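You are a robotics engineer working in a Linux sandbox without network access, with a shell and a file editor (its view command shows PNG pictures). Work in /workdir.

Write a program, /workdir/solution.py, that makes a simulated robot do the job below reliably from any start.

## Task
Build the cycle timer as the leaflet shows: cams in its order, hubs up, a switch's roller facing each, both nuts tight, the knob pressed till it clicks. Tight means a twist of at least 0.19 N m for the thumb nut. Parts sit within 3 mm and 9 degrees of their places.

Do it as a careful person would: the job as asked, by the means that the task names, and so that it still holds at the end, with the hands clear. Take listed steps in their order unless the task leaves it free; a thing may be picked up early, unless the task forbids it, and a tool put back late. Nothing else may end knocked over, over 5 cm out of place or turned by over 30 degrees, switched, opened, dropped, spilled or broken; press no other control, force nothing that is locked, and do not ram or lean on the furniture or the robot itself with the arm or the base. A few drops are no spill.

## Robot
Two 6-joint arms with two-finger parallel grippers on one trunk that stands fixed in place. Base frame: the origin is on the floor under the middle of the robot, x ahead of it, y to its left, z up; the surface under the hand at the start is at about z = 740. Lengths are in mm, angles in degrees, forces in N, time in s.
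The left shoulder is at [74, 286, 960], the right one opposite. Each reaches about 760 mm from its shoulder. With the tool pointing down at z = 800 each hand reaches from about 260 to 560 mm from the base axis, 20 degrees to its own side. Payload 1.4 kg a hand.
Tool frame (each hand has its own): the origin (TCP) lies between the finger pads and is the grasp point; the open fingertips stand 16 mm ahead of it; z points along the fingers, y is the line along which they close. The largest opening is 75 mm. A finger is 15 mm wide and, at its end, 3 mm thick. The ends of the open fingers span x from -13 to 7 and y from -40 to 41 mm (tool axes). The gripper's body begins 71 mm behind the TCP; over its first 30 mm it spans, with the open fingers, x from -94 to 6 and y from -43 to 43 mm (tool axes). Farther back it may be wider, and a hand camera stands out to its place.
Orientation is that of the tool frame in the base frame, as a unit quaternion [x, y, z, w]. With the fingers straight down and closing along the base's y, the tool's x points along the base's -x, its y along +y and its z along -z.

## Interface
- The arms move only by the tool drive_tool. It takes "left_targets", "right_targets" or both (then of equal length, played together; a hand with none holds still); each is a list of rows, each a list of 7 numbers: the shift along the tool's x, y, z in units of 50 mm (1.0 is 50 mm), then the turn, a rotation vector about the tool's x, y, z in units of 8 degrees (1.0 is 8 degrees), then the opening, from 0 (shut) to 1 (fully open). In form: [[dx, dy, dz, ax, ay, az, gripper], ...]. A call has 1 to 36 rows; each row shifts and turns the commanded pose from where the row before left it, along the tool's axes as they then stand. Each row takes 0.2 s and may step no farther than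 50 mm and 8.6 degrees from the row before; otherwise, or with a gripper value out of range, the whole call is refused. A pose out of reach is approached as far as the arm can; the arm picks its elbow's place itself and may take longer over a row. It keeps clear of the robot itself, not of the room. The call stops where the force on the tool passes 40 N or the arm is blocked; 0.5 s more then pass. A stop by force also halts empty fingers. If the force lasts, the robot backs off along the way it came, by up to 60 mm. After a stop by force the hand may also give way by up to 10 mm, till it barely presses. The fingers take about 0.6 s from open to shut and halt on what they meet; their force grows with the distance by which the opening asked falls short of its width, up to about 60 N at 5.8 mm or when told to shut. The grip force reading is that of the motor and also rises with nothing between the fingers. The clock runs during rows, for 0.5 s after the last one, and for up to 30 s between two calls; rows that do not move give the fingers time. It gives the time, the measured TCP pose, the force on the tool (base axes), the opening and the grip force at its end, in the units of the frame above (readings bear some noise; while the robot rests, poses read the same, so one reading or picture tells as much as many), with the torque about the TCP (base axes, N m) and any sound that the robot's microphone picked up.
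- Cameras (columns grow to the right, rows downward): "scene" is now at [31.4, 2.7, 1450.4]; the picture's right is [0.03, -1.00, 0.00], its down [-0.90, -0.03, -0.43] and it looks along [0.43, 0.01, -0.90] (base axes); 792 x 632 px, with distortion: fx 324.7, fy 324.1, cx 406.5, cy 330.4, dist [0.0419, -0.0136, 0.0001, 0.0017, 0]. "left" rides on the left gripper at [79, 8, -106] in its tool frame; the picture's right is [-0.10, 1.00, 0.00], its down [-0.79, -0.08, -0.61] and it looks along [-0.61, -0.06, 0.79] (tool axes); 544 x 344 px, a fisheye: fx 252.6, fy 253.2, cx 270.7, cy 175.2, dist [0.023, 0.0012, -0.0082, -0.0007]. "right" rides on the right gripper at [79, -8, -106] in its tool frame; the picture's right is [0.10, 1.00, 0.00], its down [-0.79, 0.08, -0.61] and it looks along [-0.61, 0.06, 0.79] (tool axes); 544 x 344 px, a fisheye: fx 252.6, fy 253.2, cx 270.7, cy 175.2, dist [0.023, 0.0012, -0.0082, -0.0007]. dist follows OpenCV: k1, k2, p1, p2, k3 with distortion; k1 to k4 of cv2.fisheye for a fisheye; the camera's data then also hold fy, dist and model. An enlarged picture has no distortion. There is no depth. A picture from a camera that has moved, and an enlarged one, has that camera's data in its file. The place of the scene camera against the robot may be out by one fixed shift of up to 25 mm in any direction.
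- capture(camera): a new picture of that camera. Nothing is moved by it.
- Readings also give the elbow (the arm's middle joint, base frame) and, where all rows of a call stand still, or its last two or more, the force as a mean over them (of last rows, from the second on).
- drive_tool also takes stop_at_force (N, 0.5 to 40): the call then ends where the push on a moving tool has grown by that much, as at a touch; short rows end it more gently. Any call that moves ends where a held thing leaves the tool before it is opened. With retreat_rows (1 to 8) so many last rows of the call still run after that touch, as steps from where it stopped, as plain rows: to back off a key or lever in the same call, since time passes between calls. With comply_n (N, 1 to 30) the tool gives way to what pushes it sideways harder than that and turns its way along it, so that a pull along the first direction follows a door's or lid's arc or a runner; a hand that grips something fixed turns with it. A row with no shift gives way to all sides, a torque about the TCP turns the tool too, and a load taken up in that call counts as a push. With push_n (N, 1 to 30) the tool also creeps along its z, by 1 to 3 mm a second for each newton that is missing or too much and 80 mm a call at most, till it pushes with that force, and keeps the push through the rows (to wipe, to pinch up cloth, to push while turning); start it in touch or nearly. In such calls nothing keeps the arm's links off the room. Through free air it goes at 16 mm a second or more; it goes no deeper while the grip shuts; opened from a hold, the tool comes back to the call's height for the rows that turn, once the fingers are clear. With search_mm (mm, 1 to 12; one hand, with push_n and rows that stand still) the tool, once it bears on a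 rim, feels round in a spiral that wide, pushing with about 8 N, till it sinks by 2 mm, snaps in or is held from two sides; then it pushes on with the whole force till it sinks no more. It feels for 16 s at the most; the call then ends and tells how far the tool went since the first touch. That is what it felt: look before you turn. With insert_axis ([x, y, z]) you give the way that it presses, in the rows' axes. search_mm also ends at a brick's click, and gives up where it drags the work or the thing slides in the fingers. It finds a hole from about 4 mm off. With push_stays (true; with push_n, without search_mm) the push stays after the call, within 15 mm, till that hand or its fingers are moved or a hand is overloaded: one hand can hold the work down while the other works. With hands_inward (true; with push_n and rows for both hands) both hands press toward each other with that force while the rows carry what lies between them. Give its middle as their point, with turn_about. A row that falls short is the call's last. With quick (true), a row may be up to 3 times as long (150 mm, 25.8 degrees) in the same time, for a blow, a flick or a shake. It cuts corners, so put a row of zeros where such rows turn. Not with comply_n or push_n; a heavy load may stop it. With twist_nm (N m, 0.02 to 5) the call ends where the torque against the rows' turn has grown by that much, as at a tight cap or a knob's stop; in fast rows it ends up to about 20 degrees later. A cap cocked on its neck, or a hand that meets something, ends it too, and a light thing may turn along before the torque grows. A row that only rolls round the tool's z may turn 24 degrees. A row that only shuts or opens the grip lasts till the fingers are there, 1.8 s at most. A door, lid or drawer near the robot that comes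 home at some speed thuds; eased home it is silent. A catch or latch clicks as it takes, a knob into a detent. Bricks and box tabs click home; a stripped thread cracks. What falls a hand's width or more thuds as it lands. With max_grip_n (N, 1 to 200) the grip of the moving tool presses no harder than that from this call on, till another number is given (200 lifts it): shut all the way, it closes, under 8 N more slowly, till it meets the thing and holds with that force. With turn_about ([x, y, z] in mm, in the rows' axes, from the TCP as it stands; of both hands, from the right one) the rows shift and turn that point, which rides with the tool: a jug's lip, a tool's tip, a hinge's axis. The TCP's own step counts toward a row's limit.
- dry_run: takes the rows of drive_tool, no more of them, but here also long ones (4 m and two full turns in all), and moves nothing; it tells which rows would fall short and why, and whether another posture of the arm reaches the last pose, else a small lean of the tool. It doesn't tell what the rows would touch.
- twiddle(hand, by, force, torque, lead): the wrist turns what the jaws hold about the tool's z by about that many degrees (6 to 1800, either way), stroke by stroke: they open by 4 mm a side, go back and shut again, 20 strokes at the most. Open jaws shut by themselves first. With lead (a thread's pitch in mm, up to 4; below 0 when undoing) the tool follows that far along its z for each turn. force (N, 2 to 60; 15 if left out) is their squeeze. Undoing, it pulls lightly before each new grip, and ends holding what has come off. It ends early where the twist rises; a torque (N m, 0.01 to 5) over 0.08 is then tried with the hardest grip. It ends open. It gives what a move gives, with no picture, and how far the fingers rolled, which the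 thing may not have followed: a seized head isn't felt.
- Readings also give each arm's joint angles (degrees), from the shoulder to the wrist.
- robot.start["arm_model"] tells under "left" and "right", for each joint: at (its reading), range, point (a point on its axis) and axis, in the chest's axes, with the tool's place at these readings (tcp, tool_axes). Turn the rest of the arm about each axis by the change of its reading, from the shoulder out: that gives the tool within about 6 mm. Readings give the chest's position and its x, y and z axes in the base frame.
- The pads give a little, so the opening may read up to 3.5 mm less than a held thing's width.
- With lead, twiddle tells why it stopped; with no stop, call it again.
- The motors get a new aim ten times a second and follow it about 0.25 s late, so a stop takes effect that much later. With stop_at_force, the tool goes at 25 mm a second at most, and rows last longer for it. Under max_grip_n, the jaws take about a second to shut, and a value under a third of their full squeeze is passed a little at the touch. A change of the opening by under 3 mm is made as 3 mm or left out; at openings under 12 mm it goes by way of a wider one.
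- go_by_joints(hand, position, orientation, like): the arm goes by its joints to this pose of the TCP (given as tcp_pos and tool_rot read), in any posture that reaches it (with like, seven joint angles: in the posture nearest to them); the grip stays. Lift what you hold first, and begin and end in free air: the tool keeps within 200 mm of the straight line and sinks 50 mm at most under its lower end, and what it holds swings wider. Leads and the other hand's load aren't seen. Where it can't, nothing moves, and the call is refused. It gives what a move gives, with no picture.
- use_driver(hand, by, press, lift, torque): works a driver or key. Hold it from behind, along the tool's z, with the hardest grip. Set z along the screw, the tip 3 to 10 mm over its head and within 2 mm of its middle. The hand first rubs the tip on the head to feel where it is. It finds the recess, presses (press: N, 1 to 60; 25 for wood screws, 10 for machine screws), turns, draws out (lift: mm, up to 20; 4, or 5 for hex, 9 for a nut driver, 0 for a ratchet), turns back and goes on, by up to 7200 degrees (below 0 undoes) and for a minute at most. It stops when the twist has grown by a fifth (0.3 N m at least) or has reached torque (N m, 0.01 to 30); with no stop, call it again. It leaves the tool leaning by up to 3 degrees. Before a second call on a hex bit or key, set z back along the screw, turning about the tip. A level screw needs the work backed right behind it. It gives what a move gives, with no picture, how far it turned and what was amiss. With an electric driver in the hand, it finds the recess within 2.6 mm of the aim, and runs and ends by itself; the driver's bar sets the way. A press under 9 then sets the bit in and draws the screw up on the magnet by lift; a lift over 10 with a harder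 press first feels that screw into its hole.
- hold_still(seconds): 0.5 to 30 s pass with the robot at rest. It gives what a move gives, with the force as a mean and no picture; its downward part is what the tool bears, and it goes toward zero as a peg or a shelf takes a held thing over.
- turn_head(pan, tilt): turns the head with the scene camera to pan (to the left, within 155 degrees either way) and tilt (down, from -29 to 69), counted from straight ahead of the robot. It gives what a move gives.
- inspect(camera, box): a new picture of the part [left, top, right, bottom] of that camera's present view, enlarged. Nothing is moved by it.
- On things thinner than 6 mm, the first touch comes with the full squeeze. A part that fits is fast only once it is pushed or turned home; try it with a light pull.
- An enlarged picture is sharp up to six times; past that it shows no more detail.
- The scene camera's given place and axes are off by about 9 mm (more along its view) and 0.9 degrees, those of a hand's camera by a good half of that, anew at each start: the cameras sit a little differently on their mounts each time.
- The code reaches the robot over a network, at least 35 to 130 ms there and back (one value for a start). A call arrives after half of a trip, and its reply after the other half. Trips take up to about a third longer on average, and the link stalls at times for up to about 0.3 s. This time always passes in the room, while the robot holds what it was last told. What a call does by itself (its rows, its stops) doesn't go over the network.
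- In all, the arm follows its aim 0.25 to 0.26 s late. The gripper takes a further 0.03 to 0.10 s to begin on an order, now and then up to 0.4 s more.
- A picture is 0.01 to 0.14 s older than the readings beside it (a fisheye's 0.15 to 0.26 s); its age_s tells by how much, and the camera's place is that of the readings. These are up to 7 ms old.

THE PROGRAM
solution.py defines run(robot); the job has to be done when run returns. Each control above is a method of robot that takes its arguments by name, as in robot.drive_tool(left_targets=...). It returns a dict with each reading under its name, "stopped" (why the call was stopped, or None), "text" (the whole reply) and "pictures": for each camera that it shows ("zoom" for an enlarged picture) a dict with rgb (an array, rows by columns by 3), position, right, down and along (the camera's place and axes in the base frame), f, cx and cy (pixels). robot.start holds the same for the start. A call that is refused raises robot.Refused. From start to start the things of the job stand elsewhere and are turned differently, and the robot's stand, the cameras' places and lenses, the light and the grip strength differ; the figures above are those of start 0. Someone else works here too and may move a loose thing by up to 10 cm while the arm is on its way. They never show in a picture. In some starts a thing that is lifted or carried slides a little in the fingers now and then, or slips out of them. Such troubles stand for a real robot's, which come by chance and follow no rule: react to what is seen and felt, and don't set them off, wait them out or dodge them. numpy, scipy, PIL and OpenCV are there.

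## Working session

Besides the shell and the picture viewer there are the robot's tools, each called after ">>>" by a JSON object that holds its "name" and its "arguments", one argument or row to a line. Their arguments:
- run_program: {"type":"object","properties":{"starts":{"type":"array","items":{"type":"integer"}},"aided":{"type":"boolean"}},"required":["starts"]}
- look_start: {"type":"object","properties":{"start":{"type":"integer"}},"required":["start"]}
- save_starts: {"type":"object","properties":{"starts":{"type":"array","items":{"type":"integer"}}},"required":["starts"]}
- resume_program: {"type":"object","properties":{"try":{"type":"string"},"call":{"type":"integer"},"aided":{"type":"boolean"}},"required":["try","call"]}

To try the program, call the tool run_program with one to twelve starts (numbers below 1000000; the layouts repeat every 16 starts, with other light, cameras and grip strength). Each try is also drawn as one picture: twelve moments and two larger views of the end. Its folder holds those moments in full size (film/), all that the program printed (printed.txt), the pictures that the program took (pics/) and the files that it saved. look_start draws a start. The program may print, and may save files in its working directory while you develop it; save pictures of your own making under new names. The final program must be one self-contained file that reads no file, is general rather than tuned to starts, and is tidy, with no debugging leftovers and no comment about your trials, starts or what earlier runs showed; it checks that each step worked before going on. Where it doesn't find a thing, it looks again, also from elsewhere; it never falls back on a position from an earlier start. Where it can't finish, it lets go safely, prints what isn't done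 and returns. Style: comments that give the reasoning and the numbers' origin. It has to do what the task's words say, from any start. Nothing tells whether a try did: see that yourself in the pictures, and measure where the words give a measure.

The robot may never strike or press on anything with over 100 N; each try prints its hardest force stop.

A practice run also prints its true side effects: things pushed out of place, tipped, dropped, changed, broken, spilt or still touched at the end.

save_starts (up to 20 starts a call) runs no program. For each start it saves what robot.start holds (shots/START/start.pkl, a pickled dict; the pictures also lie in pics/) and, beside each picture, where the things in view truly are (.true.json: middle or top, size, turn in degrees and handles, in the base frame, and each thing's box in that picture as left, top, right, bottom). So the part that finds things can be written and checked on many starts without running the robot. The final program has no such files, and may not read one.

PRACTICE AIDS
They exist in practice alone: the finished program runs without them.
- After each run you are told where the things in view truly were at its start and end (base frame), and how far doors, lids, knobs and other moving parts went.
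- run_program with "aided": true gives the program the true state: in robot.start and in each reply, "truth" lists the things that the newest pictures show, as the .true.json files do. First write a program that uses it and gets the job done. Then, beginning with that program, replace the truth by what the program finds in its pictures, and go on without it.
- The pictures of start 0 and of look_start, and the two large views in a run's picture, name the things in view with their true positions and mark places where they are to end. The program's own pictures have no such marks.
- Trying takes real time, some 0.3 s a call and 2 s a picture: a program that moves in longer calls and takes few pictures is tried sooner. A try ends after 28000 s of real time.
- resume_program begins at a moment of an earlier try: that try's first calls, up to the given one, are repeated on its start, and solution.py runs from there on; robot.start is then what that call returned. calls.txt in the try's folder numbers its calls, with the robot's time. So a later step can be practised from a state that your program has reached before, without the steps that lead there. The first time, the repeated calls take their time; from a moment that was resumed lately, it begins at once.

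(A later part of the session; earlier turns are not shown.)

View /workdir/pics/a.png

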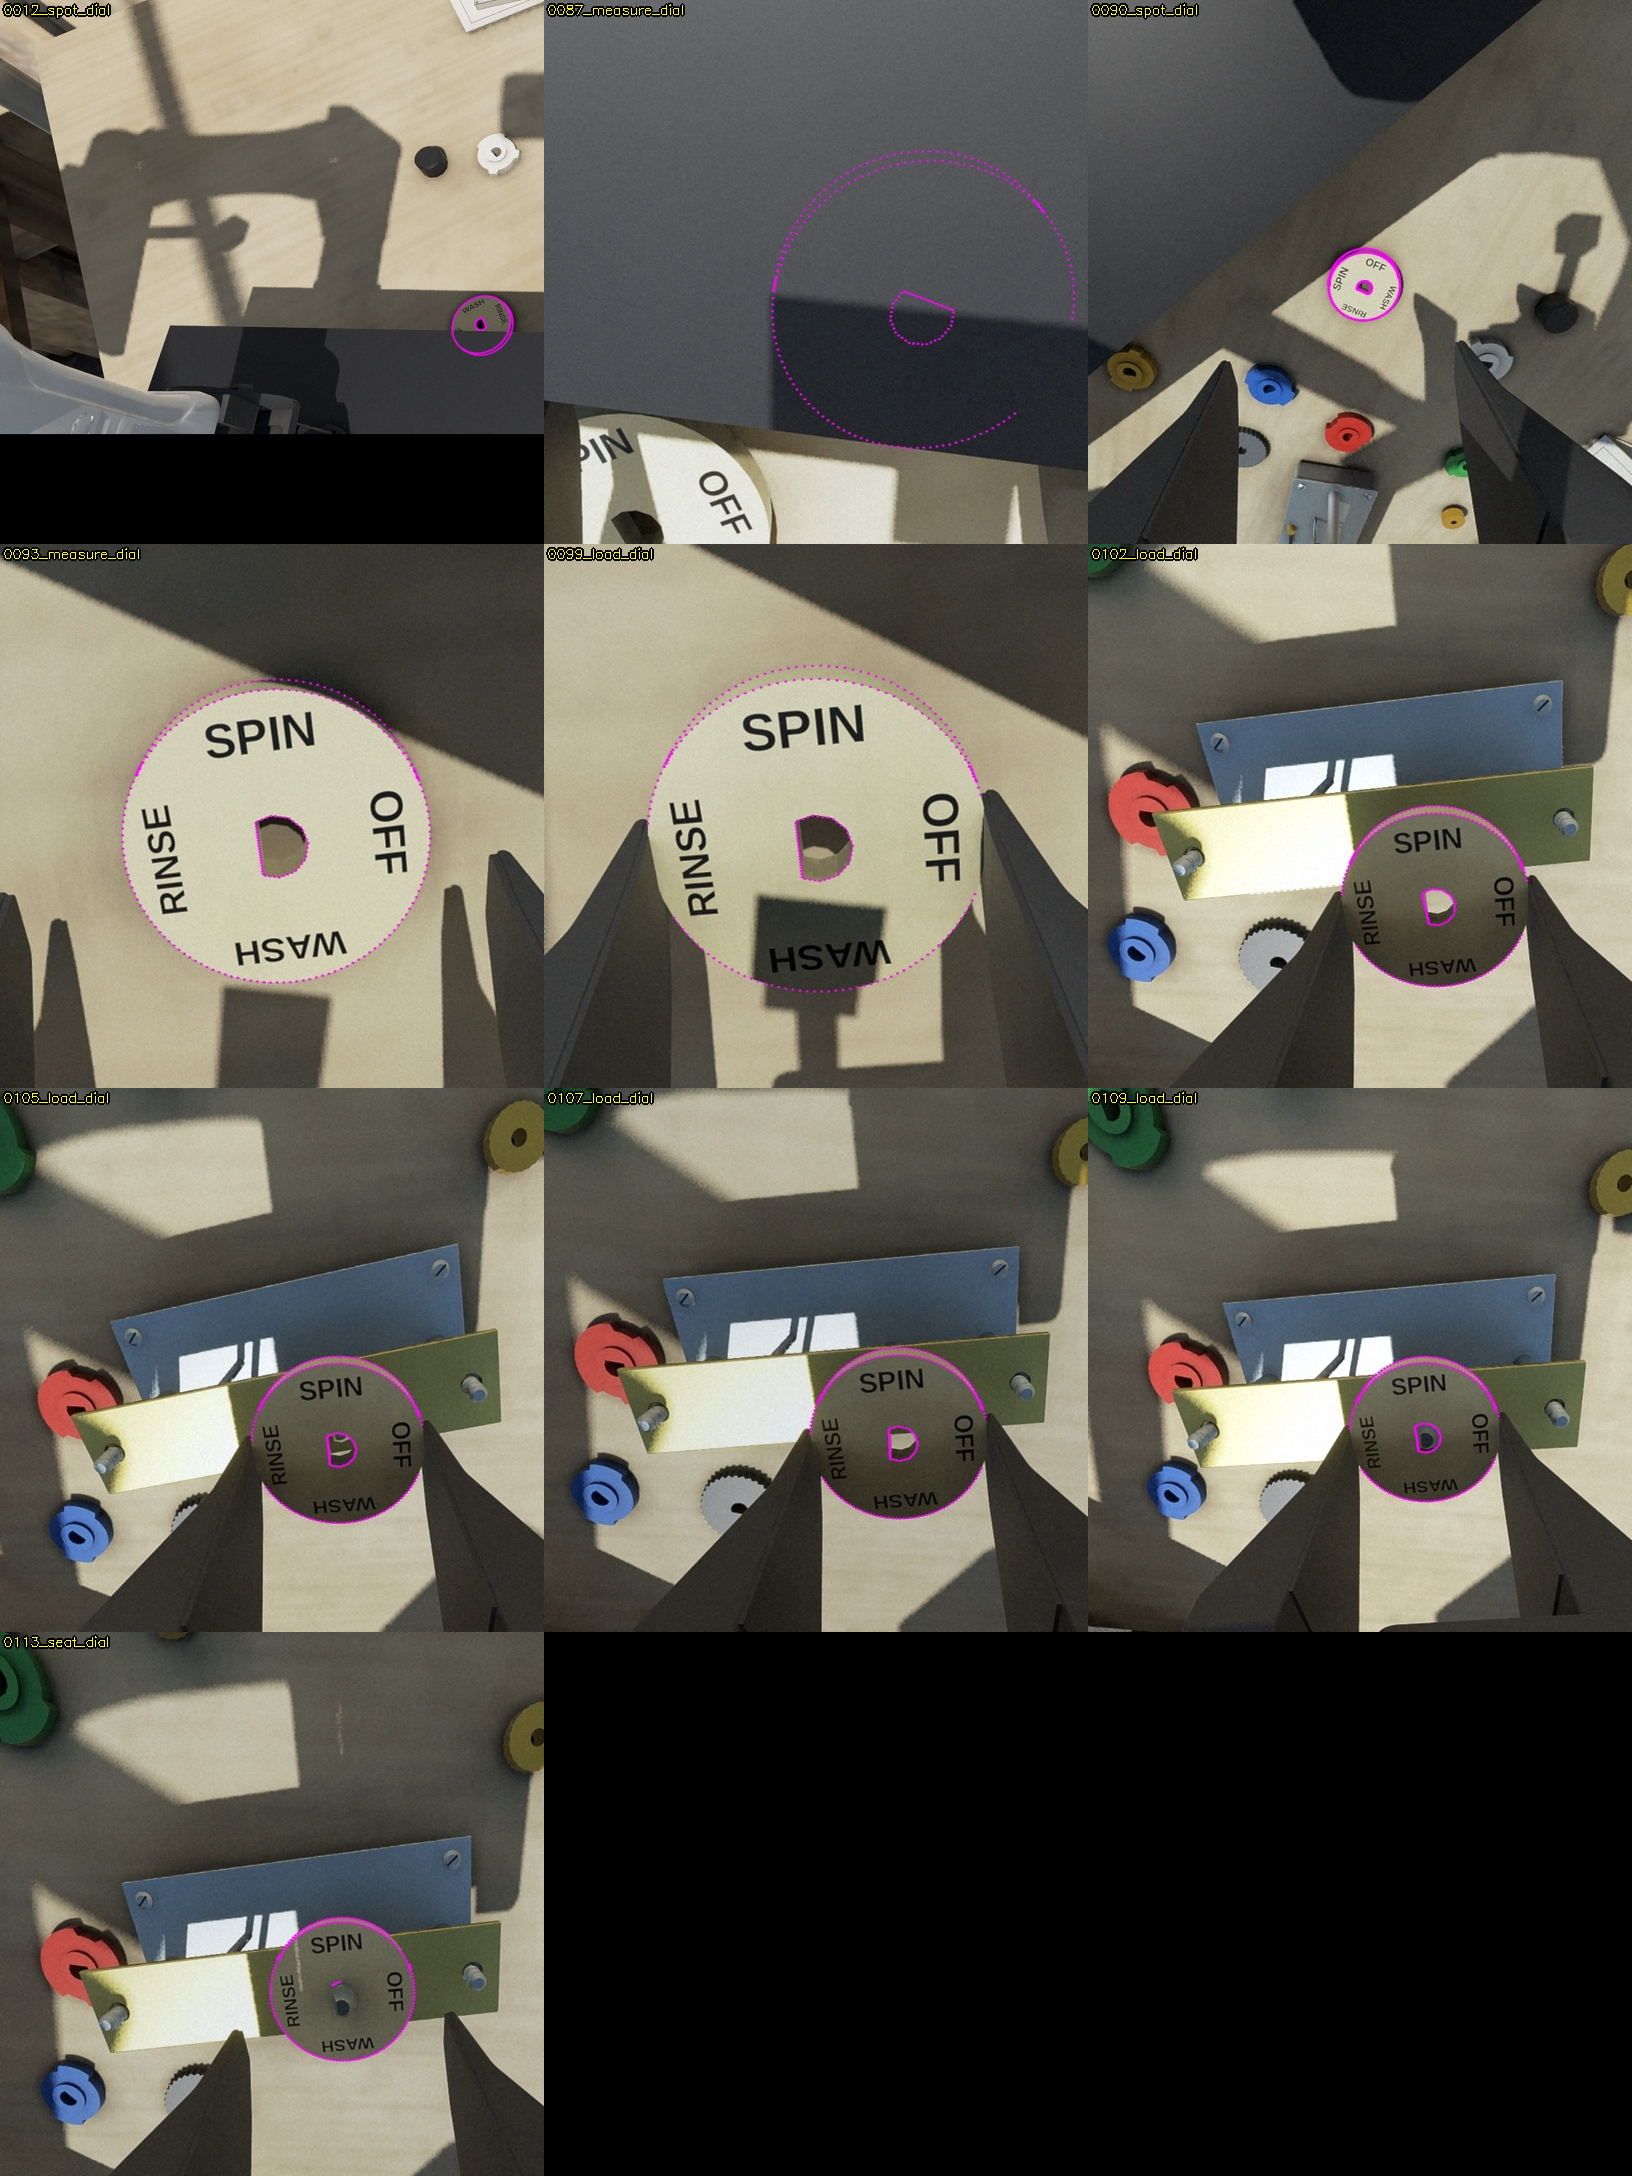

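```bash
cd /workdir && cat src/p4_map.py src/p5_plan.py
```

```text
# ---------------------------------------------------------------------------- the map

class Thing:
    def __init__(self, kind, slot):
        self.kind, self.slot, self.name = kind, slot, kind.name if kind else 'leaflet'
        self.mapped = False     # it stands on the table at its place in the map
        self.seat = None        # its pose in the frame's axes, once it is fitted
        self.target = None      # the one that it is being fitted to
        self.rest = kind.rest if kind else 0.
        self.turn_is_sure = False
        self.last_seen = None   # where it went missing


class World:
    """One Kalman filter for where the things stand and for what is wrong with the readings.

    For each arm it holds six joint offsets, the sag of shoulder and elbow and a shift of
    the base; then the head camera's error, the table's height and each thing's x, y, yaw.
    """
    ARM, SCENE, TABLE = {'left': 0, 'right': 11}, 22, 28
    # What the model leaves over in one picture: the gears' play, and the edge fit's own bias.
    PLAY = {'scene': (.5, .5, 1, .1, .1, .1), 'left': (.8, .8, .8, .25, .25, .25)}
    PLAY['right'] = PLAY['left']

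    def __init__(self):
        kinds = [None] + [kind for kind in KINDS.values() for _ in range(kind.count)]
        self.leaflet, *self.things = [Thing(kind, 29 + 3 * i) for i, kind in enumerate(kinds)]
        self.frame = self.named('frame')[0]
        spread = [2, 2, 2, 2.5, 2.5, 4, 1, 1, 2, 2, 2] * 2 + [15, 15, 20, 1, 1, 1, 4]
        self.P = np.diag(np.square(spread + [1.] * 3 * len(kinds)))
        self.x = np.zeros(len(self.P))
        self.x[self.TABLE] = 740.
        self.mounts = {}        # each hand's camera in its tool axes
        self.sticks = []        # the poses of the plate's two sticks
        self.found_at = []      # places that are known to be on the table

    def named(self, name):
        return [thing for thing in self.things if thing.name == name]

    @property
    def table(self):
        return self.x[self.TABLE]

    def joint_errors(self, side, q, x):
        errors = x[self.ARM[side]:][:11]
        upper, fore, _ = np.sin(link_angles(np.moveaxis(q, -1, 0)))
        sag = np.zeros_like(q)
        sag[..., 1], sag[..., 2] = errors[6] * (upper + fore) / 1.5, errors[7] * fore
        return errors[:6] + sag

    def tool(self, side, q, x=None):
        """Where the tool truly is when the joints read q."""
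        x = self.x if x is None else x
        base = x[self.ARM[side] + 8:][:3]
        return shift(*base) @ forward(side, q + self.joint_errors(side, q, x))

    def joints(self, side, T):
        """What the joints have to read for the tool to be truly at T (or a stack of them)."""
        true = inverse(side, shift(*-self.x[self.ARM[side] + 8:][:3]) @ T)
        return true - self.joint_errors(side, true - self.joint_errors(side, true, self.x), self.x)

    def camera(self, view, x=None):
        x = self.x if x is None else x
        if view.camera == 'scene':
            return view.given_pose @ twist(x[self.SCENE:][:6])
        return self.tool(view.camera, view.q, x) @ self.mounts[view.camera]

    def place(self, thing, x=None):
        x = self.x if x is None else x
        if thing.seat is not None:
            return self.place(self.frame, x) @ thing.seat
        px, py, yaw = x[thing.slot:][:3]
        if thing is self.leaflet:
            return leaflet_pose(px, py, yaw, x[self.TABLE])
        return pose(rz(yaw), (px, py, x[self.TABLE] + thing.rest))

    def put(self, thing, T, spread=(40, 40, 30)):
        """Forgets where the thing was; it is now about at T."""
        own = slice(thing.slot, thing.slot + 3)
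        self.x[own] = *T[:2, 3], yaw_of(T) + (90 if thing is self.leaflet else 0)
        self.P[own, :] = self.P[:, own] = 0
        self.P[own, own] = np.diag(np.square(spread))
        thing.mapped = True

    def linearise(self, view, thing, x):
        """The thing in the camera's axes, and how that moves (in its own) with the state."""
        T = inv(self.camera(view, x)) @ self.place(thing, x)
        own = range(self.SCENE, self.TABLE) if view.camera == 'scene' else range(
            self.ARM[view.camera], self.ARM[view.camera] + 11)
        H = np.zeros((6, len(x)))
        for i in [*own, self.TABLE, *range(thing.slot, thing.slot + 3)]:
            nudged = x.copy()
            nudged[i] += .01
            H[:, i] = untwist(inv(self.camera(view, nudged) @ T) @ self.place(thing, nudged)) / .01
        swing = np.stack([untwist(inv(T) @ twist(d) @ T) / .01 for d in .01 * np.eye(6)], 1)
        noise = swing @ np.diag(np.square(self.PLAY[view.camera])) @ swing.T
        return T, H, noise

    def expect(self, view, thing):
        """Where the picture should show the thing, and the spread of that."""
        T, H, noise = self.linearise(view, thing, self.x)
        return T, np.sqrt(np.diag(H @ self.P @ H.T + noise))

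    def learn(self, view, thing, fit):
        """Takes in a fit, unless it is at odds with a thing that stands on the table."""
        size = 200. if thing is self.leaflet else thing.kind.radius
        pixel = norm(fit.T[:3, 3]) / view.f
        # Edges are found a third of a pixel too far in or out, which reads as range and tilt.
        ray = fit.T[:3, :3].T @ fit.T[:3, 3] * (.3 * pixel + .05) / size
        bias = np.diag(np.square([.2, .2, .2] + [deg((.5 * pixel + .15) / size)] * 3))
        bias[:3, :3] += np.outer(ray, ray)
        x = self.x
        for _ in range(3):
            T, H, noise = self.linearise(view, thing, x)
            S = H @ self.P @ H.T + noise + bias + np.linalg.inv(fit.info + 1e-4 * np.eye(6))
            miss = untwist(inv(T) @ fit.T) + H @ (x - self.x)
            gain = self.P @ H.T @ np.linalg.inv(S)
            x = self.x + gain @ miss
        surprise = np.sqrt(miss @ np.linalg.solve(S, miss))
        dbg('learn', thing.name, view.camera, 'score %.2f surprise %.1f' % (fit.score, surprise), miss)  # DEV
        if surprise > 7:
            return False
        self.x, self.P = x, self.P - gain @ S @ gain.T
        self.P = (self.P + self.P.T) / 2
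        return True

    def obstacles(self, without=None):
        """All that the hand has to keep off, but for one thing."""
        frame = self.place(self.frame)
        boxes = [box(shift(35, 0, 790), (126, 451), 66),        # the robot's own platform
                 box(self.place(self.leaflet) @ shift(0, LEAFLET_HEIGHT / 2, -40),
                     (LEAFLET_WIDTH / 2, LEAFLET_HEIGHT / 2), 42),
                 box(frame @ shift(z=-BASE_HEIGHT), (82, 42), BASE_HEIGHT),
                 box(frame @ shift(SHAFT_X), (0, 0), SHAFT_TOP, 5),
                 box(frame @ shift(6, 33), (0, 0), 7.3, 4.5),
                 box(frame @ shift(-8, 31) @ pose(rz(8)), (10, 2.2), 5.5)]
        for side, sign in SIDE.items():
            boxes += [box(shift(*arm_base(side)[:2], 850), (0, 0), 160, 55),
                      box(frame @ shift(sign * POSTS_X), (0, 0), POSTS_TOP, 5.5),
                      box(frame @ shift(sign * POSTS_X), (0, 0), STUDS_TOP, 3),
                      box(frame @ shift(PINS_X, sign * PINS_Y), (0, 0), PINS_TOP, 2)]
        boxes += [box(stick, (4, 26), 12) for stick in self.sticks]
        for thing in self.things:
            if thing not in (without, self.frame) and (thing.mapped or thing.seat is not None):
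                kind, low, high = thing.kind, thing.kind.outline.min(0), thing.kind.outline.max(0)
                if len(kind.outline) == 4:
                    boxes.append(box(self.place(thing) @ shift(*(low + high) / 2), (high - low) / 2,
                                     kind.height))
                else:
                    boxes.append(box(self.place(thing), (0, 0), kind.height, kind.radius))
        return Obstacles(boxes, self.table)


# ---------------------------------------------------------------------------- keeping clear

def box(foot, half, height, rounding=0.):
    """An upright box with rounded sides; with no half sizes, a cylinder."""
    return foot @ shift(z=height / 2), (*half, height / 2), rounding


class Obstacles:
    def __init__(self, boxes, table):
        self.table = table
        self.backs = np.array([inv(centre) for centre, _, _ in boxes])
        self.halves = np.array([half for _, half, _ in boxes])
        self.roundings = np.array([rounding for _, _, rounding in boxes])

    def distances(self, points, which=slice(None)):
        """From each box to each point."""
        backs = self.backs[which]
        out = abs(points @ backs[:, :3, :3].transpose(0, 2, 1) + backs[:, None, :3, 3])
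        out -= self.halves[which, None]
        x, y, z = np.moveaxis(out, -1, 0)
        side = np.hypot(np.maximum(x, 0), np.maximum(y, 0)) + np.minimum(np.maximum(x, y), 0)
        side -= self.roundings[which, None]
        return np.hypot(np.maximum(side, 0), np.maximum(z, 0)) + np.minimum(np.maximum(side, z), 0)

    def clearance(self, T, points):
        """How far the points, given in the axes of T, stay off all boxes (30 at most)."""
        placed = apply(T, points)
        probes = self.distances(placed[::16])       # no point is 45 mm from the nearest probe
        near = np.flatnonzero(probes.min(1) < 75)
        return min(30., self.distances(placed, near).min()) if len(near) else 30.


@lru_cache(maxsize=None)
def hand_points(*openings):
    """Points on the hand, in tool axes, close enough together to catch a pin between them."""
    def line(corners, gap):
        shape = Shape(0., gap)
        shape.edge(corners)
        return np.vstack([corners[0], shape.points])

    def slab(xs, ys, z):
        return np.array([[x, y, z] for x in xs for y in ys], float)
    finger = [line([[7, 0, 16], [-5.7, 0, 16], [-26.3, 0, -10], [-48.8, 2, -33], [-94, 3, -56]], 4),
              line([[7, 3, 16], [-5.7, 3, 16], [-26.3, 7.7, -10], [-48.8, 17, -33], [-94, 24, -56]], 4),
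              line([[-37, 6, -21], [-48.8, 9, -33], [-94, 13, -56]], 5),
              line([[7, 3, 16], [7, 7.7, -11], [7, 19.7, -40], [7, 25, -60], [7, 25, -70]], 4),
              line([[-4, 4, 10], [-8, 7.7, -11], [-12, 19.7, -40], [-15, 25, -60]], 5),
              line([[-28, 14, -25], [-32, 19.7, -40], [-40, 25, -60]], 5)]
    finger = np.vstack([np.vstack(finger) + (0, opening / 2, 0) for opening in openings])
    across = np.arange(-45, 46, 7.5)
    return np.vstack([finger, finger * (1, -1, 1),
                      slab(np.arange(-94, -40, 7.5), across, -56),      # the fingers' racks
                      slab(np.arange(-38, 8, 7.5), across, -69),
                      slab((-94, -60, -25, 7), (-45, 45), -85),
                      *(level(arc(radius, count=12, at=(-44, 0)), z)    # motors and wrist
                        for radius, z in ((32, -105), (32, -130), (38, -160), (48, -200), (48, -245))),
                      *(slab((25, 50), (-14, 14), z) for z in (-130, -145)),        # camera
                      *(slab((65, 85, 108), (-28, 0, 28), z) for z in (-96, -120, -148))])


def part_points(kind):
    shape = Shape(0., 6.)
    shape.edge(level(kind.outline, 0), True)
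    return np.vstack([shape.points, shape.points + (0, 0, kind.height), [[0, 0, 0]]])


# ---------------------------------------------------------------------------- planning

PAD = np.array([[-5.7, 0, 16], [7, 0, 16]])     # the ends of a fingertip, in tool axes
PLAY_AT_PICK, PLAY_AT_SEAT, PLAY_AT_NUT = 9., 4.5, 7.   # how far each finger stands off the part
HOVER = 30.
SLACK = 2.5     # in mm or degrees: what a plan keeps in hand for the errors of its doing


def pad_middle(height):
    """The middle of the pads, that far behind the fingertips; their back edge slants."""
    return np.array([.6 - .4 * (height - 3), 0, 16 - height])


def pad_contacts(outline, yaw, aside=0.):
    """Where two pads that close across the direction yaw meet the outline."""
    dense = Shape(0., .5)
    dense.edge(level(outline, 0), True)
    points = dense.points @ rz(yaw)
    points = points[abs(points[:, 0] - aside) < 6.3]
    return [points[sign * points[:, 1] > (sign * points[:, 1]).max() - .05].mean(0)[:2] for sign in (1, -1)]


@lru_cache(maxsize=None)
def grasps_of(kind):
    """The ways to hold a kind: the tool's pose in its axes, the width held and a cost.

    Pitch (about the line along which the fingers close) leaves the pads flat on the part
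    and lets the arm reach farther. Roll does that too, but lifts one pad off a thin part.
    """
    plate = kind.name == 'top plate'
    yaws = {'switch': (0, 180), 'top plate': (0, 180), 'spacer': (0, 90, 180, 270)}
    # (roll, height of the fingertips over the part's underside); on its sticks the plate
    # lets the fingers go on past it.
    stances = [(roll, 0.) for roll in (0, 5, -5, 9, -9)]
    if plate:
        stances = [(0, 0.)] + [(roll, -3.5) for roll in (0, 5, -5, 9, -9, 14, -14)]
    grasps = []
    for yaw in yaws.get(kind.name, range(0, 360, 15)):
        one, other = pad_contacts(kind.outline, yaw)
        width, middle = one[1] - other[1], (one[1] + other[1]) / 2
        # A pad that lands on the flank of a lobe would turn the cam as the fingers shut.
        skew = max(abs(a[0] - b[0]) + 4 * abs(a[1] - b[1] - width)
                   for a, b in (pad_contacts(kind.outline, yaw, aside) for aside in (-1.5, 0, 1.5)))
        for pitch, (roll, tips), along in product((0, 10, -10, 20, -20, 30, -28, 38), stances,
                                                  (0, 55, -55) if plate else (0,)):
            R = pointing_down(yaw, pitch, roll)
            ends = np.vstack([PAD + (0, sign * width / 2, 0) for sign in (1, -1)]) @ R.T
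            lowest = ends[:, 2].reshape(2, 2).min(1)
            z = tips - (lowest.max() if tips < 0 else lowest.min())
            T = pose(R, (*(rz(yaw) @ (along, middle, 0) - R @ pad_middle(kind.waist))[:2], z))
            cost = (min(skew, 10) * .4 + .12 * abs(pitch) + .004 * pitch ** 2 + .6 * abs(roll)
                    + .08 * abs(along))
            grasps.append(SimpleNamespace(T=T, width=width, cost=cost, yaw=yaw, tilt=(pitch, roll),
                                          tips=tips, along=along))
    return grasps


def tips_of(T, width):
    """The height of the lowest corner of the fingertips."""
    return min(apply(T, PAD + (0, sign * width / 2, 0))[:, 2].min() for sign in (1, -1))


def opening_for(width, play):
    return int(min(75, round(width + 2 * play)))


def gripping_points(width, play):
    """The hand both shut on the part and opened from it."""
    return hand_points(opening_for(width, 0), opening_for(width, play))


def reach_cost(world, side, T, rise, slack=0.):
    """For tool poses that are to be reached from rise above; infinite if out of reach."""
    margin = np.minimum(joint_margin(world.joints(side, T)),
                        joint_margin(world.joints(side, shift(z=rise) @ T)) + 1)
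    return np.where(margin < 3 - slack, np.inf, .08 * np.maximum(13 - margin, 0) ** 2)


def tight_cost(clearance, least, slack=0.):
    return np.inf if clearance < least - slack else .15 * max(least + 7 - clearance, 0) ** 2


def table_cost(obstacles, T, width):
    """For a tool pose that takes a part off the table or sets it down."""
    points = gripping_points(width, PLAY_AT_PICK)
    T = shift(z=max(0, obstacles.table - tips_of(T, width))) @ T
    if apply(T, points[points[:, 2] < -20])[:, 2].min() < obstacles.table + 8:
        return np.inf
    return tight_cost(min(obstacles.clearance(T, points),
                          obstacles.clearance(shift(z=HOVER) @ T, points) - 1), 2.)


def seat_cost(obstacles, T, width, may_stop_short, slack=0.):
    """For a tool pose that fits a part, and how far above its seat the part is let go.
    The shaft or a post can be in the hand's way; the part then slides the last bit."""
    points = gripping_points(width, PLAY_AT_SEAT)
    pads = points[:, 2] > 10        # these end beside the part, just above the one below
    options = []
    for short in (1., 4., 7., 10., 13.) if may_stop_short else (1.,):
        at = shift(z=short) @ T
        clearance = min(obstacles.clearance(at, points[~pads]), obstacles.clearance(at, points[pads]) + 4)
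        options.append((tight_cost(clearance, 2.5, slack) + .4 * short, short))
        if clearance > 9:
            break
    return min(options)


def seat_turns(kind):
    """The turns of a part that all leave it as the leaflet shows."""
    return np.arange(0, 360, kind.repeats or 15)


def fitting_costs(world, side, thing, seat, obstacles):
    """For each grasp, the cost of fitting the part from it with this arm."""
    grasps = grasps_of(thing.kind)
    tools = world.place(world.frame) @ seat.pose @ np.array([g.T for g in grasps])
    costs = reach_cost(world, side, tools, seat.rise)
    for i in np.flatnonzero(np.isfinite(costs)):
        if abs(grasps[i].tilt[1]) > (9 if thing.name == 'top plate' else 5) or grasps[i].along:
            costs[i] = np.inf
        else:
            costs[i] += seat_cost(obstacles, tools[i], grasps[i].width, seat.slides)[0]
    # Grasps that differ by a turn that the part does not show are as good as their best.
    keys, best = [(g.yaw % (thing.kind.repeats or 15), g.tilt, g.tips, g.along) for g in grasps], {}
    for key, cost in zip(keys, costs):
        best[key] = min(cost, best.get(key, np.inf))
    # A tilted grasp costs again here, as the fit is harder to see and to feel.
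    return np.array([best[key] + grasp.cost for key, grasp in zip(keys, grasps)])


def taking_costs(world, side, thing, obstacles):
    grasps = grasps_of(thing.kind)
    tools = world.place(thing) @ np.array([g.T for g in grasps])
    costs = reach_cost(world, side, tools, HOVER)
    costs += [g.cost if (g.tips < 0) == (thing.rest > 0) else np.inf for g in grasps]
    for i in np.flatnonzero(np.isfinite(costs)):
        costs[i] += table_cost(obstacles, tools[i], grasps[i].width)
    return costs


def free_spots(world, kind, obstacles):
    """Places to set a part down, with their cost. The table's rim is not known, but it
    lies outside the hull of the places where things were found."""
    hull = ConvexHull(world.found_at).equations
    spots = level(np.mgrid[190:700:15, -450:600:15].reshape(2, -1).T, world.table + 4)
    spots = spots[(spots[:, :2] @ hull[:, :2].T + hull[:, 2]).max(1) < 10]
    room = obstacles.distances(spots).min(0) - min(kind.radius, 30)
    return spots[room > 14, :2], .006 * np.maximum(55 - room[room > 14], 0) ** 2


def nearest_spot(world, arm):
    """A pose on the table at which the arm can be rid of its load as it holds it."""
    kind, obstacles = arm.load.kind, world.obstacles()
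    xy, crowding = free_spots(world, kind, obstacles)
    places = np.array([pose(rz(yaw), (*p, world.table)) for p in xy for yaw in range(0, 360, 20)])
    tools = places @ inv(arm.held)
    costs = np.repeat(crowding, 18) + reach_cost(world, arm.side, tools, HOVER)
    costs += .02 * norm(places[:, :2, 3] - arm.tool[:2, 3], axis=1)
    for k in np.argsort(costs)[:np.isfinite(costs).sum()]:
        if (table_cost(obstacles, tools[k], arm.read('width')) < 3
                and obstacles.clearance(places[k], part_points(kind)) > 10):
            return places[k]
    raise Trouble(f'there is no room to set the {kind.name} down')


def plan_relay(world, thing, takes, fits, obstacles):
    """The cheapest way by a spot on the table: (cost, arm, grasp, the part's pose there)."""
    kind, grasps = thing.kind, grasps_of(thing.kind)
    tools = np.array([g.T for g in grasps])
    xy, crowding = free_spots(world, kind, obstacles)
    if not len(xy):
        return None
    places = np.array([pose(rz(yaw), (*p, world.table)) for p in xy for yaw in range(0, 360, 20)])
    legs = []
    for costs in (takes, fits):
        ranked = sorted((cost, side, i) for side in costs for i, cost in enumerate(costs[side])
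                        if np.isfinite(cost) and (costs is takes or grasps[i].tips >= 0))
        # The best of each tilt come first, so that a far spot is not ruled out for want of pitch.
        firsts = list({(side, grasps[i].tilt): (cost, side, i) for cost, side, i in ranked[::-1]}.values())
        chosen = list(dict.fromkeys(ranked[:6] + sorted(firsts)[:10]))
        if not chosen:
            return None
        table = np.array([cost + reach_cost(world, side, places @ tools[i], HOVER) for cost, side, i in chosen])
        legs.append((chosen, table))
    totals = legs[0][1].min(0) + legs[1][1].min(0) + np.repeat(crowding, 18)
    totals += .004 * norm(places[:, :2, 3] - world.place(world.frame)[:2, 3], axis=1)
    points, best = part_points(kind), None
    for tried, k in enumerate(np.argsort(totals)):
        if not np.isfinite(totals[k]) or (best and (totals[k] > best[0] or tried > 150)):
            break
        total = totals[k] + tight_cost(obstacles.clearance(places[k], points), 8.)
        picks = []
        for chosen, table in legs:
            extra = [(table[j, k] - table[:, k].min()
                      + table_cost(obstacles, places[k] @ tools[chosen[j][2]], grasps[chosen[j][2]].width), j)
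                     for j in np.argsort(table[:, k])[:3] if np.isfinite(total + table[j, k])]
            cost, j = min(extra, default=(np.inf, 0))
            total += cost
            picks.append(chosen[j])
        if np.isfinite(total) and (not best or total < best[0]):
            best = total, picks[0][1], grasps[picks[0][2]], places[k]
    return best


def plan(world, thing, seat, sides=tuple(SIDE)):
    """The next leg of a part's way to its seat: (cost, arm, grasp, spot). The spot is None
    where the part goes straight to its seat. Gives None if no arm can take it."""
    obstacles, grasps = world.obstacles(without=thing), grasps_of(thing.kind)
    fits = {side: fitting_costs(world, side, thing, seat, obstacles) for side in SIDE}
    takes = {side: taking_costs(world, side, thing, obstacles) for side in sides}
    options = []
    for side in sides:
        costs = takes[side] + fits[side]
        options.append((costs.min(), side, grasps[np.argmin(costs)], None))
    relay_cost = 9.         # what a second grasp is worth against a cramped or tilted one
    floor = min(c.min() for c in takes.values()) + min(c.min() for c in fits.values())
    if min(option[0] for option in options) > floor + relay_cost:
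        relay = plan_relay(world, thing, takes, fits, obstacles)
        if relay:
            options.append((relay[0] + relay_cost, *relay[1:]))
    best = min(options, key=lambda option: option[0])
    return best if np.isfinite(best[0]) else None


def plan_turning(world, nut):
    """How to turn a nut that sits on its stud: (arm, the tool's pose in the nut's axes at
    yaw 0, the yaws at which a stroke begins and ends). Clockwise from above tightens.

    Pitched by some 12 degrees, the wrist stands right over the nut, so that a stroke is the
    wrist's work alone; more pitch reaches farther.
    """
    obstacles, axis, options = world.obstacles(without=nut), world.place(nut), []
    points, yaws = gripping_points(2 * nut.kind.radius, PLAY_AT_NUT), np.arange(0, 720, 5.)
    for side, pitch in product(SIDE, (12, 20, 28, 4)):
        R = pointing_down(0, pitch)
        grip = pose(R, (0, 0, nut.kind.waist) - R @ pad_middle(8.))
        tools = np.array([axis @ pose(rz(yaw)) @ grip for yaw in yaws[:72]])
        free = np.isfinite(reach_cost(world, side, tools, 15.))
        for i in np.flatnonzero(free):
            free[i] = obstacles.clearance(tools[i], points[points[:, 2] < 5]) > 4
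        ends = np.flatnonzero(~np.tile(free, 2))        # twice round, for runs that pass yaw 0
        k = np.argmax(np.diff(ends))
        first, last = yaws[ends[k + 1] - 1], yaws[ends[k] + 1]
        options.append((first - last - 2 * abs(pitch - 12), side, grip, first, last))
    _, side, grip, first, last = max(options, key=lambda option: option[0])
    if first - last < 30:
        raise Trouble('a thumb nut is out of reach for turning')
    return side, grip, first, last


def plan_pressing(world, knob):
    """The arm and the tool's pose for pressing the knob with the shut fingertips. Pitched
    by 10 degrees, the wrist stands over the fingertips and has nothing to bear."""
    obstacles, options = world.obstacles(without=knob), []
    top = world.place(knob) @ shift(z=knob.kind.height)
    for side, pitch in product(SIDE, (10, 18, 26, 2)):
        turns = [pointing_down(yaw, pitch) for yaw in range(0, 360, 10)]
        tools = np.array([top @ pose(R, -R @ PAD[1]) for R in turns])     # the tips' lower edge
        costs = reach_cost(world, side, tools, 20.) + .4 * abs(pitch - 10)
        costs += .05 * np.nan_to_num(abs(world.joints(side, tools)[:, 5]))
        options += [(cost, side, T) for cost, T in zip(costs, tools) if np.isfinite(cost)]
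    for _, side, T in sorted(options, key=lambda option: option[0]):
        if obstacles.clearance(T, hand_points(0)) > 5:
            return side, T
    raise Trouble('the knob is out of reach for pressing')


def seats_in_order(cams):
    """The leaflet's steps as (kind's name, seat). A seat has the part's pose in the frame's
    axes, the height at which it meets the tips that it goes over, and where those are."""
    def seat(x, z, entry, holes, slides=True):
        return SimpleNamespace(pose=shift(x, 0, z), entry=entry, rise=entry - z + 18,
                               holes=np.array(holes, float), slides=slides, thing=None)

    def on_shaft(z, slides=True):
        return seat(SHAFT_X, z, SHAFT_TOP, [[0, 0, 0]], slides)

    def on_pins(z):
        return seat(PINS_X, z, PINS_TOP, [[0, -PINS_Y, 0], [0, PINS_Y, 0]])
    steps = [('spacer', on_pins(0)), ('ratchet wheel', on_shaft(0))]
    for layer, cam in enumerate(cams):
        steps += [('switch', on_pins(8 + layer * LAYER)), (cam, on_shaft(8 + layer * LAYER))]
    steps.append(('top plate', seat(0, POSTS_TOP, SHAFT_TOP, [[x, 0, 0] for x in (-POSTS_X, SHAFT_X, POSTS_X)])))
    steps += [('thumb nut', seat(x, POSTS_TOP + 3, STUDS_TOP, [[0, 0, 0]], False)) for x in (POSTS_X, -POSTS_X)]
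    return steps + [('dial', on_shaft(POSTS_TOP + 3)), ('knob', on_shaft(POSTS_TOP + 11, False))]
```

```bash
cd /workdir && for s in 9 12; do grep "truth" runs/020_start$s/dbg.txt | grep -E "dial|frame" | awk '{print $1,$4,$5,$9}' | tr '\n' ';'; echo; done; for s in 0 9 12; do echo == $s;  grep -E "wring|TEXT|REFUSED|TROUBLE|STEP" runs/020_start$s/dbg.txt | sed -E 's/ +/ /g' | awk '{ if ($3=="wring") printf "%s:%s ", $4, $7; else print "\n" $0}' | tr -d ']' | cut -c1-420 | grep -v '^$'; done
```

```text
80 ['timer frame', -93.0,;80 ['cycle dial', -136.0,;108 ['timer frame', -93.0,;108 ['cycle dial', -94.0,;163 ['timer frame', -93.0,;163 ['cycle dial', -94.0,;292 ['timer frame', -93.0,;292 ['cycle dial', -94.0,;424 ['timer frame', -93.0,;424 ['cycle dial', -101.0,;
86 ['timer frame', -85.0,;86 ['cycle dial', -111.0,;110 ['timer frame', -85.0,;110 ['cycle dial', -83.0,;159 ['timer frame', -85.0,;159 ['cycle dial', -83.0,;315 ['timer frame', -85.0,;315 ['cycle dial', -83.0,;505 ['timer frame', -85.0,;505 ['cycle dial', -94.0,;
== 0
 12 7.6 ==== STEP 12 top plate real 67 cpu 23
 84 142.6 ==== STEP 13 dial real 274 cpu 27
 114 184.4 ==== STEP 14 knob real 351 cpu 31
 146 231.3 TEXT drive_tool heard: snap
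 155 240.3 ==== STEP 15 thumb nut real 459 cpu 33
 209 329.9 TROUBLE the thumb nut did not go on
 272 432.6 TROUBLE the thumb nut did not go on
2.00:0.21 3.00:0.26 4.00:0.26 5.00:0.27 6.00:0.3 7.00:0.35 8.00:0.36 
 395 687.7 ==== STEP 16 thumb nut real 1669 cpu 48
2.00:0.19 4.00:0.27 6.00:0.28 8.00:0.21 10.00:0.14 12.00:0.2 14.00:0.27 16.00:0.28 18.00:0.38 19.00:0.38 20.00:0.41 21.00:0.42 22.00:0.41 23.00:0.45 24.00:0.49 25.00:0.46 26.00:0.52 27.00:0.49 28.00:0.53 
== 9
 12 7.7 ==== STEP 12 top plate real 65 cpu 22
 80 130.7 ==== STEP 13 dial real 249 cpu 26
 108 167.6 ==== STEP 14 knob real 323 cpu 29
 154 231.9 TEXT drive_tool heard: snap
 163 240.3 ==== STEP 15 thumb nut real 462 cpu 32
2.00:0.08 4.00:0.16 6.00:0.13 8.00:0.06 10.00:0.21 11.00:0.24 12.00:0.21 13.00:0.21 14.00:0.25 15.00:0.19 16.00:0.24 17.00:0.26 18.00:0.27 19.00:0.25 20.00:0.3 21.00:0.27 22.00:0.31 23.00:0.31 24.00:0.35 25.00:0.36 
 292 497.6 ==== STEP 16 thumb nut real 1142 cpu 38
2.00:0.21 4.00:0.24 6.00:0.29 8.00:0.34 10.00:0.36 11.00:0.29 13.00:0.37 14.00:0.43 15.00:0.43 16.00:0.45 17.00:0.57 18.00:0.47 19.00:0.4 20.00:0.46 21.00:0.39 22.00:0.41 23.00:0.4 24.00:0.38 25.00:0.4 26.00:0.34 28.00:0.36 
== 12
 12 6.9 ==== STEP 12 top plate real 62 cpu 21
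 86 140.2 ==== STEP 13 dial real 271 cpu 25
 110 172.3 ==== STEP 14 knob real 332 cpu 27
 149 226.8 TEXT drive_tool heard: snap
 159 236.7 ==== STEP 15 thumb nut real 460 cpu 30
2.00:0.22 3.00:0.21 4.00:0.24 5.00:0.25 6.00:0.29 7.00:0.33 8.00:0.32 9.00:0.32 10.00:0.45 
 315 520.2 ==== STEP 16 thumb nut real 1153 cpu 37
2.00:0.12 4.00:0.17 6.00:0.18 8.00:0.23 10.00:0.24 12.00:0.25 14.00:0.28 16.00:0.3 18.00:0.31 20.00:0.36 21.00:0.38 22.00:0.39 23.00:0.48 24.00:0.41 25.00:0.38 26.00:0.44 27.00:0.45 28.00:0.41 
```

```bash
cd /workdir && awk '$1>=155 && $1<=320' runs/020_start0/dbg.txt | grep -E "plan|miss|CONTACT|WIGGLED|stroke|TROUBLE|turn cost|pick off|grip|settle" | sed -E 's/ +/ /g' | cut -c1-150 | head -60
```

```text
 155 240.3 plan thumb nut left cost 3.4 90 (0, 0) [528.4 144.45] None
 160 250.8 settle [ 0.02 -0.56 0.05 0.01 0.09 0.03] droop [ 0.01 0.33 0.18 0.07 -0.07 0. ] at [ -15. 59. 67. 51. -2. -100.]
 161 252.3 stroke 1.77 [-0.07 1.44 -0.07 -0.13 -0.02 0.02] aim 1.07 [-3.1, 0.7, 1.7]
 161 252.3 pick off [ 0.23 0.08 1.27 -0. -0.07 0.1 ]
 162 254.1 grip 23.80 24.54 29.40
 164 255.7 turn cost 3.10 short 1.00
 169 267.9 settle [ 0.06 0.36 0.09 -0.24 -0.1 -0. ] droop [ 0.01 0.16 0.19 0.08 -0.04 0.01] at [-40. 31. 90. 55. -2. 104.]
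 170 267.9 miss 0.30 [-0.29 -0.05 9.35 -0.13 0.44 1.41] height 2.8
 171 269.6 stroke 1.93 [-0.03 0.68 -0.5 0.48 0.01 -0.02] aim 1.86 [-1.9, 0.2, 3.8]
 172 269.6 CONTACT thumb nut [-1.1 -0.56 12.08 -0.01 0.25 0.28] depth -1.4 cam [ -7.36 -84.25]
 174 275.6 WIGGLED thumb nut [-1.5 -0.02 11.11 -0.36 0.38 1.34] depth -0.4
 176 279.5 settle [-0.05 0.13 -0.22 0. 0.01 -0.11] droop [ 0.04 0.28 0.23 -0.01 -0.08 0.01] at [-40. 31. 90. 55. -2. 105.]
 177 279.5 miss 1.40 [-1.39 -0.09 9.47 0.24 -0.25 0.01] height 6.3
 178 282.3 settle [ 0.06 -0.11 0.23 -0.07 -0.22 0.15] droop [ 0.02 0.33 0.15 -0. -0.07 -0.03] at [-40. 30. 91. 55. -2. 105.]
 179 282.3 miss 1.72 [ 1.12 1.31 9.43 0.16 0.43 -1.38] height 5.2
 180 285.0 settle [-0.06 -0.35 0.17 0.09 0.03 -0.24] droop [ 0.04 0.29 0.23 -0.03 -0.15 0.03] at [-40. 31. 90. 56. -2. 104.]
 181 285.0 miss 0.97 [ 0.83 -0.49 9.56 -0.02 -0.18 1.53] height 8.5
 182 286.8 stroke 2.74 [ 0.13 1.42 -0.29 0.02 -0.11 0.19] aim 2.05 [-1.7, 0.9, 4.7]
 183 286.8 CONTACT thumb nut [-1.32 -0.81 11.84 0.19 0.09 1.41] depth -1.1 cam [ -6.06 -84.43]
 185 292.8 WIGGLED thumb nut [-1.85 -1.13 11.4 -0.73 0.69 -0.24] depth -0.7
 187 296.7 settle [ 0.14 0.17 0.15 -0.17 -0.22 0.35] droop [ 0.01 0.17 0.29 0. -0.14 -0.06] at [-40. 31. 90. 55. -2. 105.]
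 188 296.7 miss 1.14 [-0.62 0.96 9.37 0.5 0.14 -0.36] height 3.6
 189 299.5 settle [-0.02 -0.16 0.16 0.15 0.05 -0.01] droop [ 0.06 0.23 0.35 -0.06 -0.22 0.06] at [-40. 31. 90. 55. -2. 105.]
 190 299.5 miss 1.18 [ 1.13 0.31 9.5 0.11 -0.3 -1.12] height 7.0
 191 302.2 settle [-0.05 -0.14 -0.11 -0.23 0.08 -0.13] droop [ 0.06 0.17 0.4 -0. -0.2 0.06] at [-40. 31. 90. 55. -2. 104.]
 192 302.2 miss 1.66 [-1.65 0.21 9.51 -0.3 0.4 1.1 ] height 7.6
 193 305.0 settle [ 0.04 0.18 -0.21 0.29 -0.09 -0.11] droop [ 0.04 0.12 0.36 -0.08 -0.17 0.02] at [-40. 31. 90. 55. -2. 105.]
 194 305.0 miss 0.74 [ 0.65 -0.36 9.46 0.36 -0.46 0.29] height 5.9
 195 306.7 stroke 2.36 [ 0.06 1.29 -0.59 0.64 0.03 0.11] aim 1.79 [-2.2, 1.6, 5.6]
 196 306.7 CONTACT thumb nut [ 0.04 -0.86 11.22 0.48 -0.34 0.34] depth -0.5 cam [ -7.08 -84.13]
 198 312.7 WIGGLED thumb nut [-1.88 -1.54 11.29 -0.64 0.54 -0.02] depth -0.6
 200 316.6 settle [-0.14 -0.02 -0.03 0.27 0.09 0.09] droop [ 0.05 0.19 0.29 0.02 -0.21 -0.02] at [-40. 31. 90. 55. -2. 105.]
 201 316.6 miss 1.71 [ 0.04 1.71 9.47 0.16 -0.42 -0.39] height 6.3
 202 319.4 settle [-0.08 -0.03 -0.22 0.15 -0.03 0.08] droop [ 0. 0.18 0.28 0.11 -0.18 0.01] at [-40. 31. 90. 55. -1. 105.]
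 203 319.4 miss 1.00 [-0.56 0.83 9.5 0.06 0.03 -0.18] height 7.2
 204 322.1 settle [ 0.09 -0.05 0.01 -0.03 0.09 0.03] droop [-0.03 0.17 0.2 0.17 -0.19 0.04] at [-40. 31. 90. 55. -1. 105.]
 205 322.1 miss 0.67 [ 0.14 -0.66 9.49 -0.08 0. -1.04] height 6.9
 206 323.9 stroke 2.50 [-0.03 1.06 -0.01 0.1 -0.09 0.12] aim 2.19 [-1.2, 0.4, 5.2]
 207 323.9 CONTACT thumb nut [-0.75 -0.55 11.62 0.03 0.12 -0.01] depth -0.9 cam [ -7.53 -82.43]
 209 329.9 WIGGLED thumb nut [-0.86 -0.93 11.57 -0.34 0.42 0.32] depth -0.9
 209 329.9 TROUBLE the thumb nut did not go on
 218 347.0 plan thumb nut left cost 4.2 30 (0, 0) [504.73 118.92] None
 223 355.2 settle [-0.04 0.35 -0.05 -0.2 0.12 -0.13] droop [ 0.01 0.15 0.2 0.15 -0.16 0.05] at [-20. 65. 54. 58. -1. -45.]
 224 356.8 stroke 1.80 [ 0.08 0.64 -0.1 0.07 -0.11 -0.02] aim 1.78 [-3.2, 1.0, 3.1]
 224 356.8 pick off [-0.61 -0.23 1.5 0.02 -0.02 -0.2 ]
 225 358.5 grip 23.80 24.54 28.80
 227 360.1 turn cost 3.81 short 1.00
 232 370.4 settle [ 0.1 0.34 -0.26 -0.03 0. -0.1 ] droop [-0.01 0.28 0.19 0.08 -0.11 0. ] at [-40. 31. 90. 55. -3. 105.]
 233 370.4 miss 1.57 [ 0.22 1.56 9.4 -0.22 -0.01 -1. ] height 4.5
 234 373.1 settle [ 0.08 -0.17 0.47 -0.27 -0.02 0.19] droop [ 0.03 0.4 0.09 0.08 -0.11 -0.03] at [-39. 31. 90. 55. -3. 104.]
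 235 373.1 miss 0.76 [ 0.46 -0.6 9.44 -0.05 -0.21 -0.07] height 5.4
 236 374.9 stroke 2.29 [-0.12 1.14 -0.57 0.56 -0.08 -0.09] aim 1.71 [-2.0, 2.0, 4.1]
 237 374.9 CONTACT thumb nut [-0.25 0.76 12.1 0.12 -0.78 1.38] depth -1.4 cam [-77.48 -38.87]
 239 380.9 WIGGLED thumb nut [-2.82 2.24 11.7 0.44 1.06 -1.18] depth -1.0
 241 384.8 settle [-0. 0.06 0.14 -0.3 0.02 -0.28] droop [ 0.06 0.34 0.26 -0.02 -0.12 0.03] at [-40. 31. 91. 54. -2. 104.]
 242 384.8 miss 1.37 [-0.33 1.33 9.43 0.12 -0.19 1.05] height 5.1
 243 387.6 settle [-0.08 0.15 -0.27 0.18 0.04 0.07] droop [ 0.06 0.36 0.3 -0.12 -0.11 -0.06] at [-40. 30. 91. 54. -2. 105.]
 244 387.6 miss 1.88 [0.81 1.7 9.44 0.07 0.39 0.25] height 5.6
 245 390.4 settle [ 0.05 -0.02 -0.03 0.16 -0. -0.2 ] droop [ 0.03 0.41 0.21 -0.06 -0.1 -0.04] at [-40. 30. 91. 54. -2. 106.]
 246 390.4 miss 1.14 [-0.64 -0.95 9.5 0.07 -0.43 0.43] height 6.8
```

```bash
cd /workdir && grep -E "plan|miss|CONTACT|WIGGLED|stroke|TROUBLE|turn cost|pick off|grip|slid" runs/020_start4/dbg.txt | sed -E 's/ +/ /g' | cut -c1-150 | head -50; grep TROUBLE runs/020_start4/dbg.txt
```

```text
 12 7.0 survey: missing []
 12 7.0 plan top plate right cost 54.9 180 (38, 14) [650.75 -55.9 ] [370. 315.]
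 25 47.9 plan top plate right cost 50.6 180 (38, 14) [639.07 -51.04] [430. 15.]
 28 52.0 plan top plate right cost 50.3 0 (38, 14) [643.28 -55.98] [490. 15.]
 34 60.2 stroke 0.60 [ 0.01 0.2 2.31 -1.69 0.05 -0.04] aim 1.15 [3.3, 0.0, 3.2]
 34 60.2 pick off [-0.17 -0.03 1.4 -0.07 -0.54 -0.13]
 35 62.7 grip 33.10 34.00 28.10
 37 64.3 TROUBLE the top plate is not seen in the fingers
 45 74.2 plan top plate right cost 38.9 0 (38, 0) [547.67 -46.49] [490. 15.]
 48 76.5 plan top plate right cost 29.2 0 (30, 0) [551.12 -45.15] [490. 15.]
 54 84.6 stroke 1.69 [-0.05 1.28 0.22 -0.41 0.08 -0.06] aim 1.32 [-1.9, -1.4, 6.1]
 54 84.6 pick off [ 1.24 -0.09 1.6 0.08 0.12 -0.19]
 55 86.4 grip 33.10 34.00 26.80
 57 88.2 TROUBLE the top plate is not seen in the fingers
 65 100.5 plan top plate right cost 24.5 0 (20, 0) [536.77 -28.02] [475. 15.]
 71 108.5 stroke 1.69 [-0. 0.64 0.77 -0.79 0.1 -0.05] aim 1.91 [-3.2, -3.0, 4.6]
 71 108.5 pick off [-1.13 1.08 0.27 -0.09 -0.25 -0.02]
 72 110.3 grip 33.40 34.00 27.80
 79 119.6 plan top plate left cost 8.9 180 (-10, 0) [474.83 12.31] None
 94 147.5 plan top plate left cost 6.0 180 (-10, 0) [474.83 12.31] None
 100 158.0 stroke 1.76 [-0.21 0.64 -0.43 0.38 0.15 -0.01] aim 1.99 [-3.1, 1.7, 3.4]
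 100 158.0 pick off [ 0.13 1.26 -1.12 -0.16 0.28 0.09]
 101 159.8 grip 33.40 34.00 26.40
 103 161.2 turn cost 2.51 short 1.00
 109 173.4 miss 1.75 [-1.6 0.66 22.63 0.54 1.82 -0.04] height 2.7
 111 176.3 miss 0.86 [-0.84 -0.11 22.61 0.29 0.89 -0.03] height -0.4
 112 178.2 stroke 1.31 [-0. 0.54 -0.77 0.47 -0.09 0.1 ] aim 1.28 [-0.7, 0.1, 1.8]
 113 178.2 CONTACT top plate [-1.26 0.93 23.61 0.31 0.81 -0.12] depth 0.5 cam [61.78 -3.36]
 115 184.3 WIGGLED top plate [ 0.04 1.03 23.51 0.85 1.33 -0.06] depth 0.6
 118 188.5 miss 0.96 [-0.79 0.35 22.61 0.38 0.74 -0.17] height -0.2
 120 191.3 miss 1.12 [-1.04 -0.35 22.66 0.17 0.21 0.06] height 3.9
 122 194.2 miss 0.30 [-0.06 -0.21 22.65 0.07 -0.05 -0.07] height 3.1
 123 196.1 stroke 1.73 [-0.02 0.72 -0.39 0.33 -0.05 -0.02] aim 1.31 [0.3, -0.6, 2.4]
 124 196.1 CONTACT top plate [-0.43 0.38 23.95 0.01 0.23 -0.18] depth 0.2 cam [55.78 -2.88]
 126 202.2 WIGGLED top plate [ 0.11 2.1 23.95 0.75 -0.47 0.1 ] depth 0.1
 129 206.3 miss 0.79 [ 0.64 -0.11 22.68 0.08 0.19 -0.3 ] height 5.3
 130 208.2 stroke 1.99 [ 0.07 0.48 0.56 -0.31 -0.12 -0.01] aim 1.69 [-0.2, 0.1, 2.9]
 131 208.2 CONTACT top plate [ 0.7 -0.14 23.76 0.19 0.72 -0.31] depth 0.3 cam [56.4 -4.37]
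 133 214.5 WIGGLED top plate [-0.96 3.2 23.55 0.59 2.23 0.23] depth 0.5
 136 218.7 miss 2.97 [ 2.93 -0.21 22.68 0.19 0.29 -0.22] height 4.0
 138 221.7 miss 1.36 [-1.07 0.63 22.72 0.15 0.01 0.18] height 6.1
 140 224.6 miss 2.07 [-0.35 -2. 22.79 -0.37 -0.06 -0.03] height 10.0
 142 227.4 miss 1.56 [-1.55 -0.11 22.64 0.24 0.13 0.11] height 1.4
 144 230.4 miss 2.38 [ 2.27 -0.48 22.8 -0.27 -0.02 -0.19] height 10.8
 146 233.3 miss 0.96 [ 0.6 0.7 22.73 -0.08 0.05 0.04] height 7.0
 147 235.3 stroke 2.19 [ 0.01 1.2 -0.34 -0.04 -0.2 0.06] aim 1.35 [0.3, 0.1, 2.9]
 148 235.3 CONTACT top plate [ 0.75 2.18 23.5 0.01 1.45 0.08] depth 0.6 cam [46.41 -1.97]
 150 241.4 WIGGLED top plate [-0.89 3.92 25.09 0.81 0.73 0.48] depth -1.0
 150 241.4 TROUBLE the top plate did not go on
 159 258.7 plan top plate left cost 5.8 180 (-10, 0) [474.12 10.35] None
  37   64.3 TROUBLE the top plate is not seen in the fingers
  57   88.2 TROUBLE the top plate is not seen in the fingers
 150  241.4 TROUBLE the top plate did not go on
 217  352.9 TROUBLE the top plate did not go on
 284  465.6 TROUBLE the top plate did not go on
 341  563.1 TROUBLE the top plate did not go on
```

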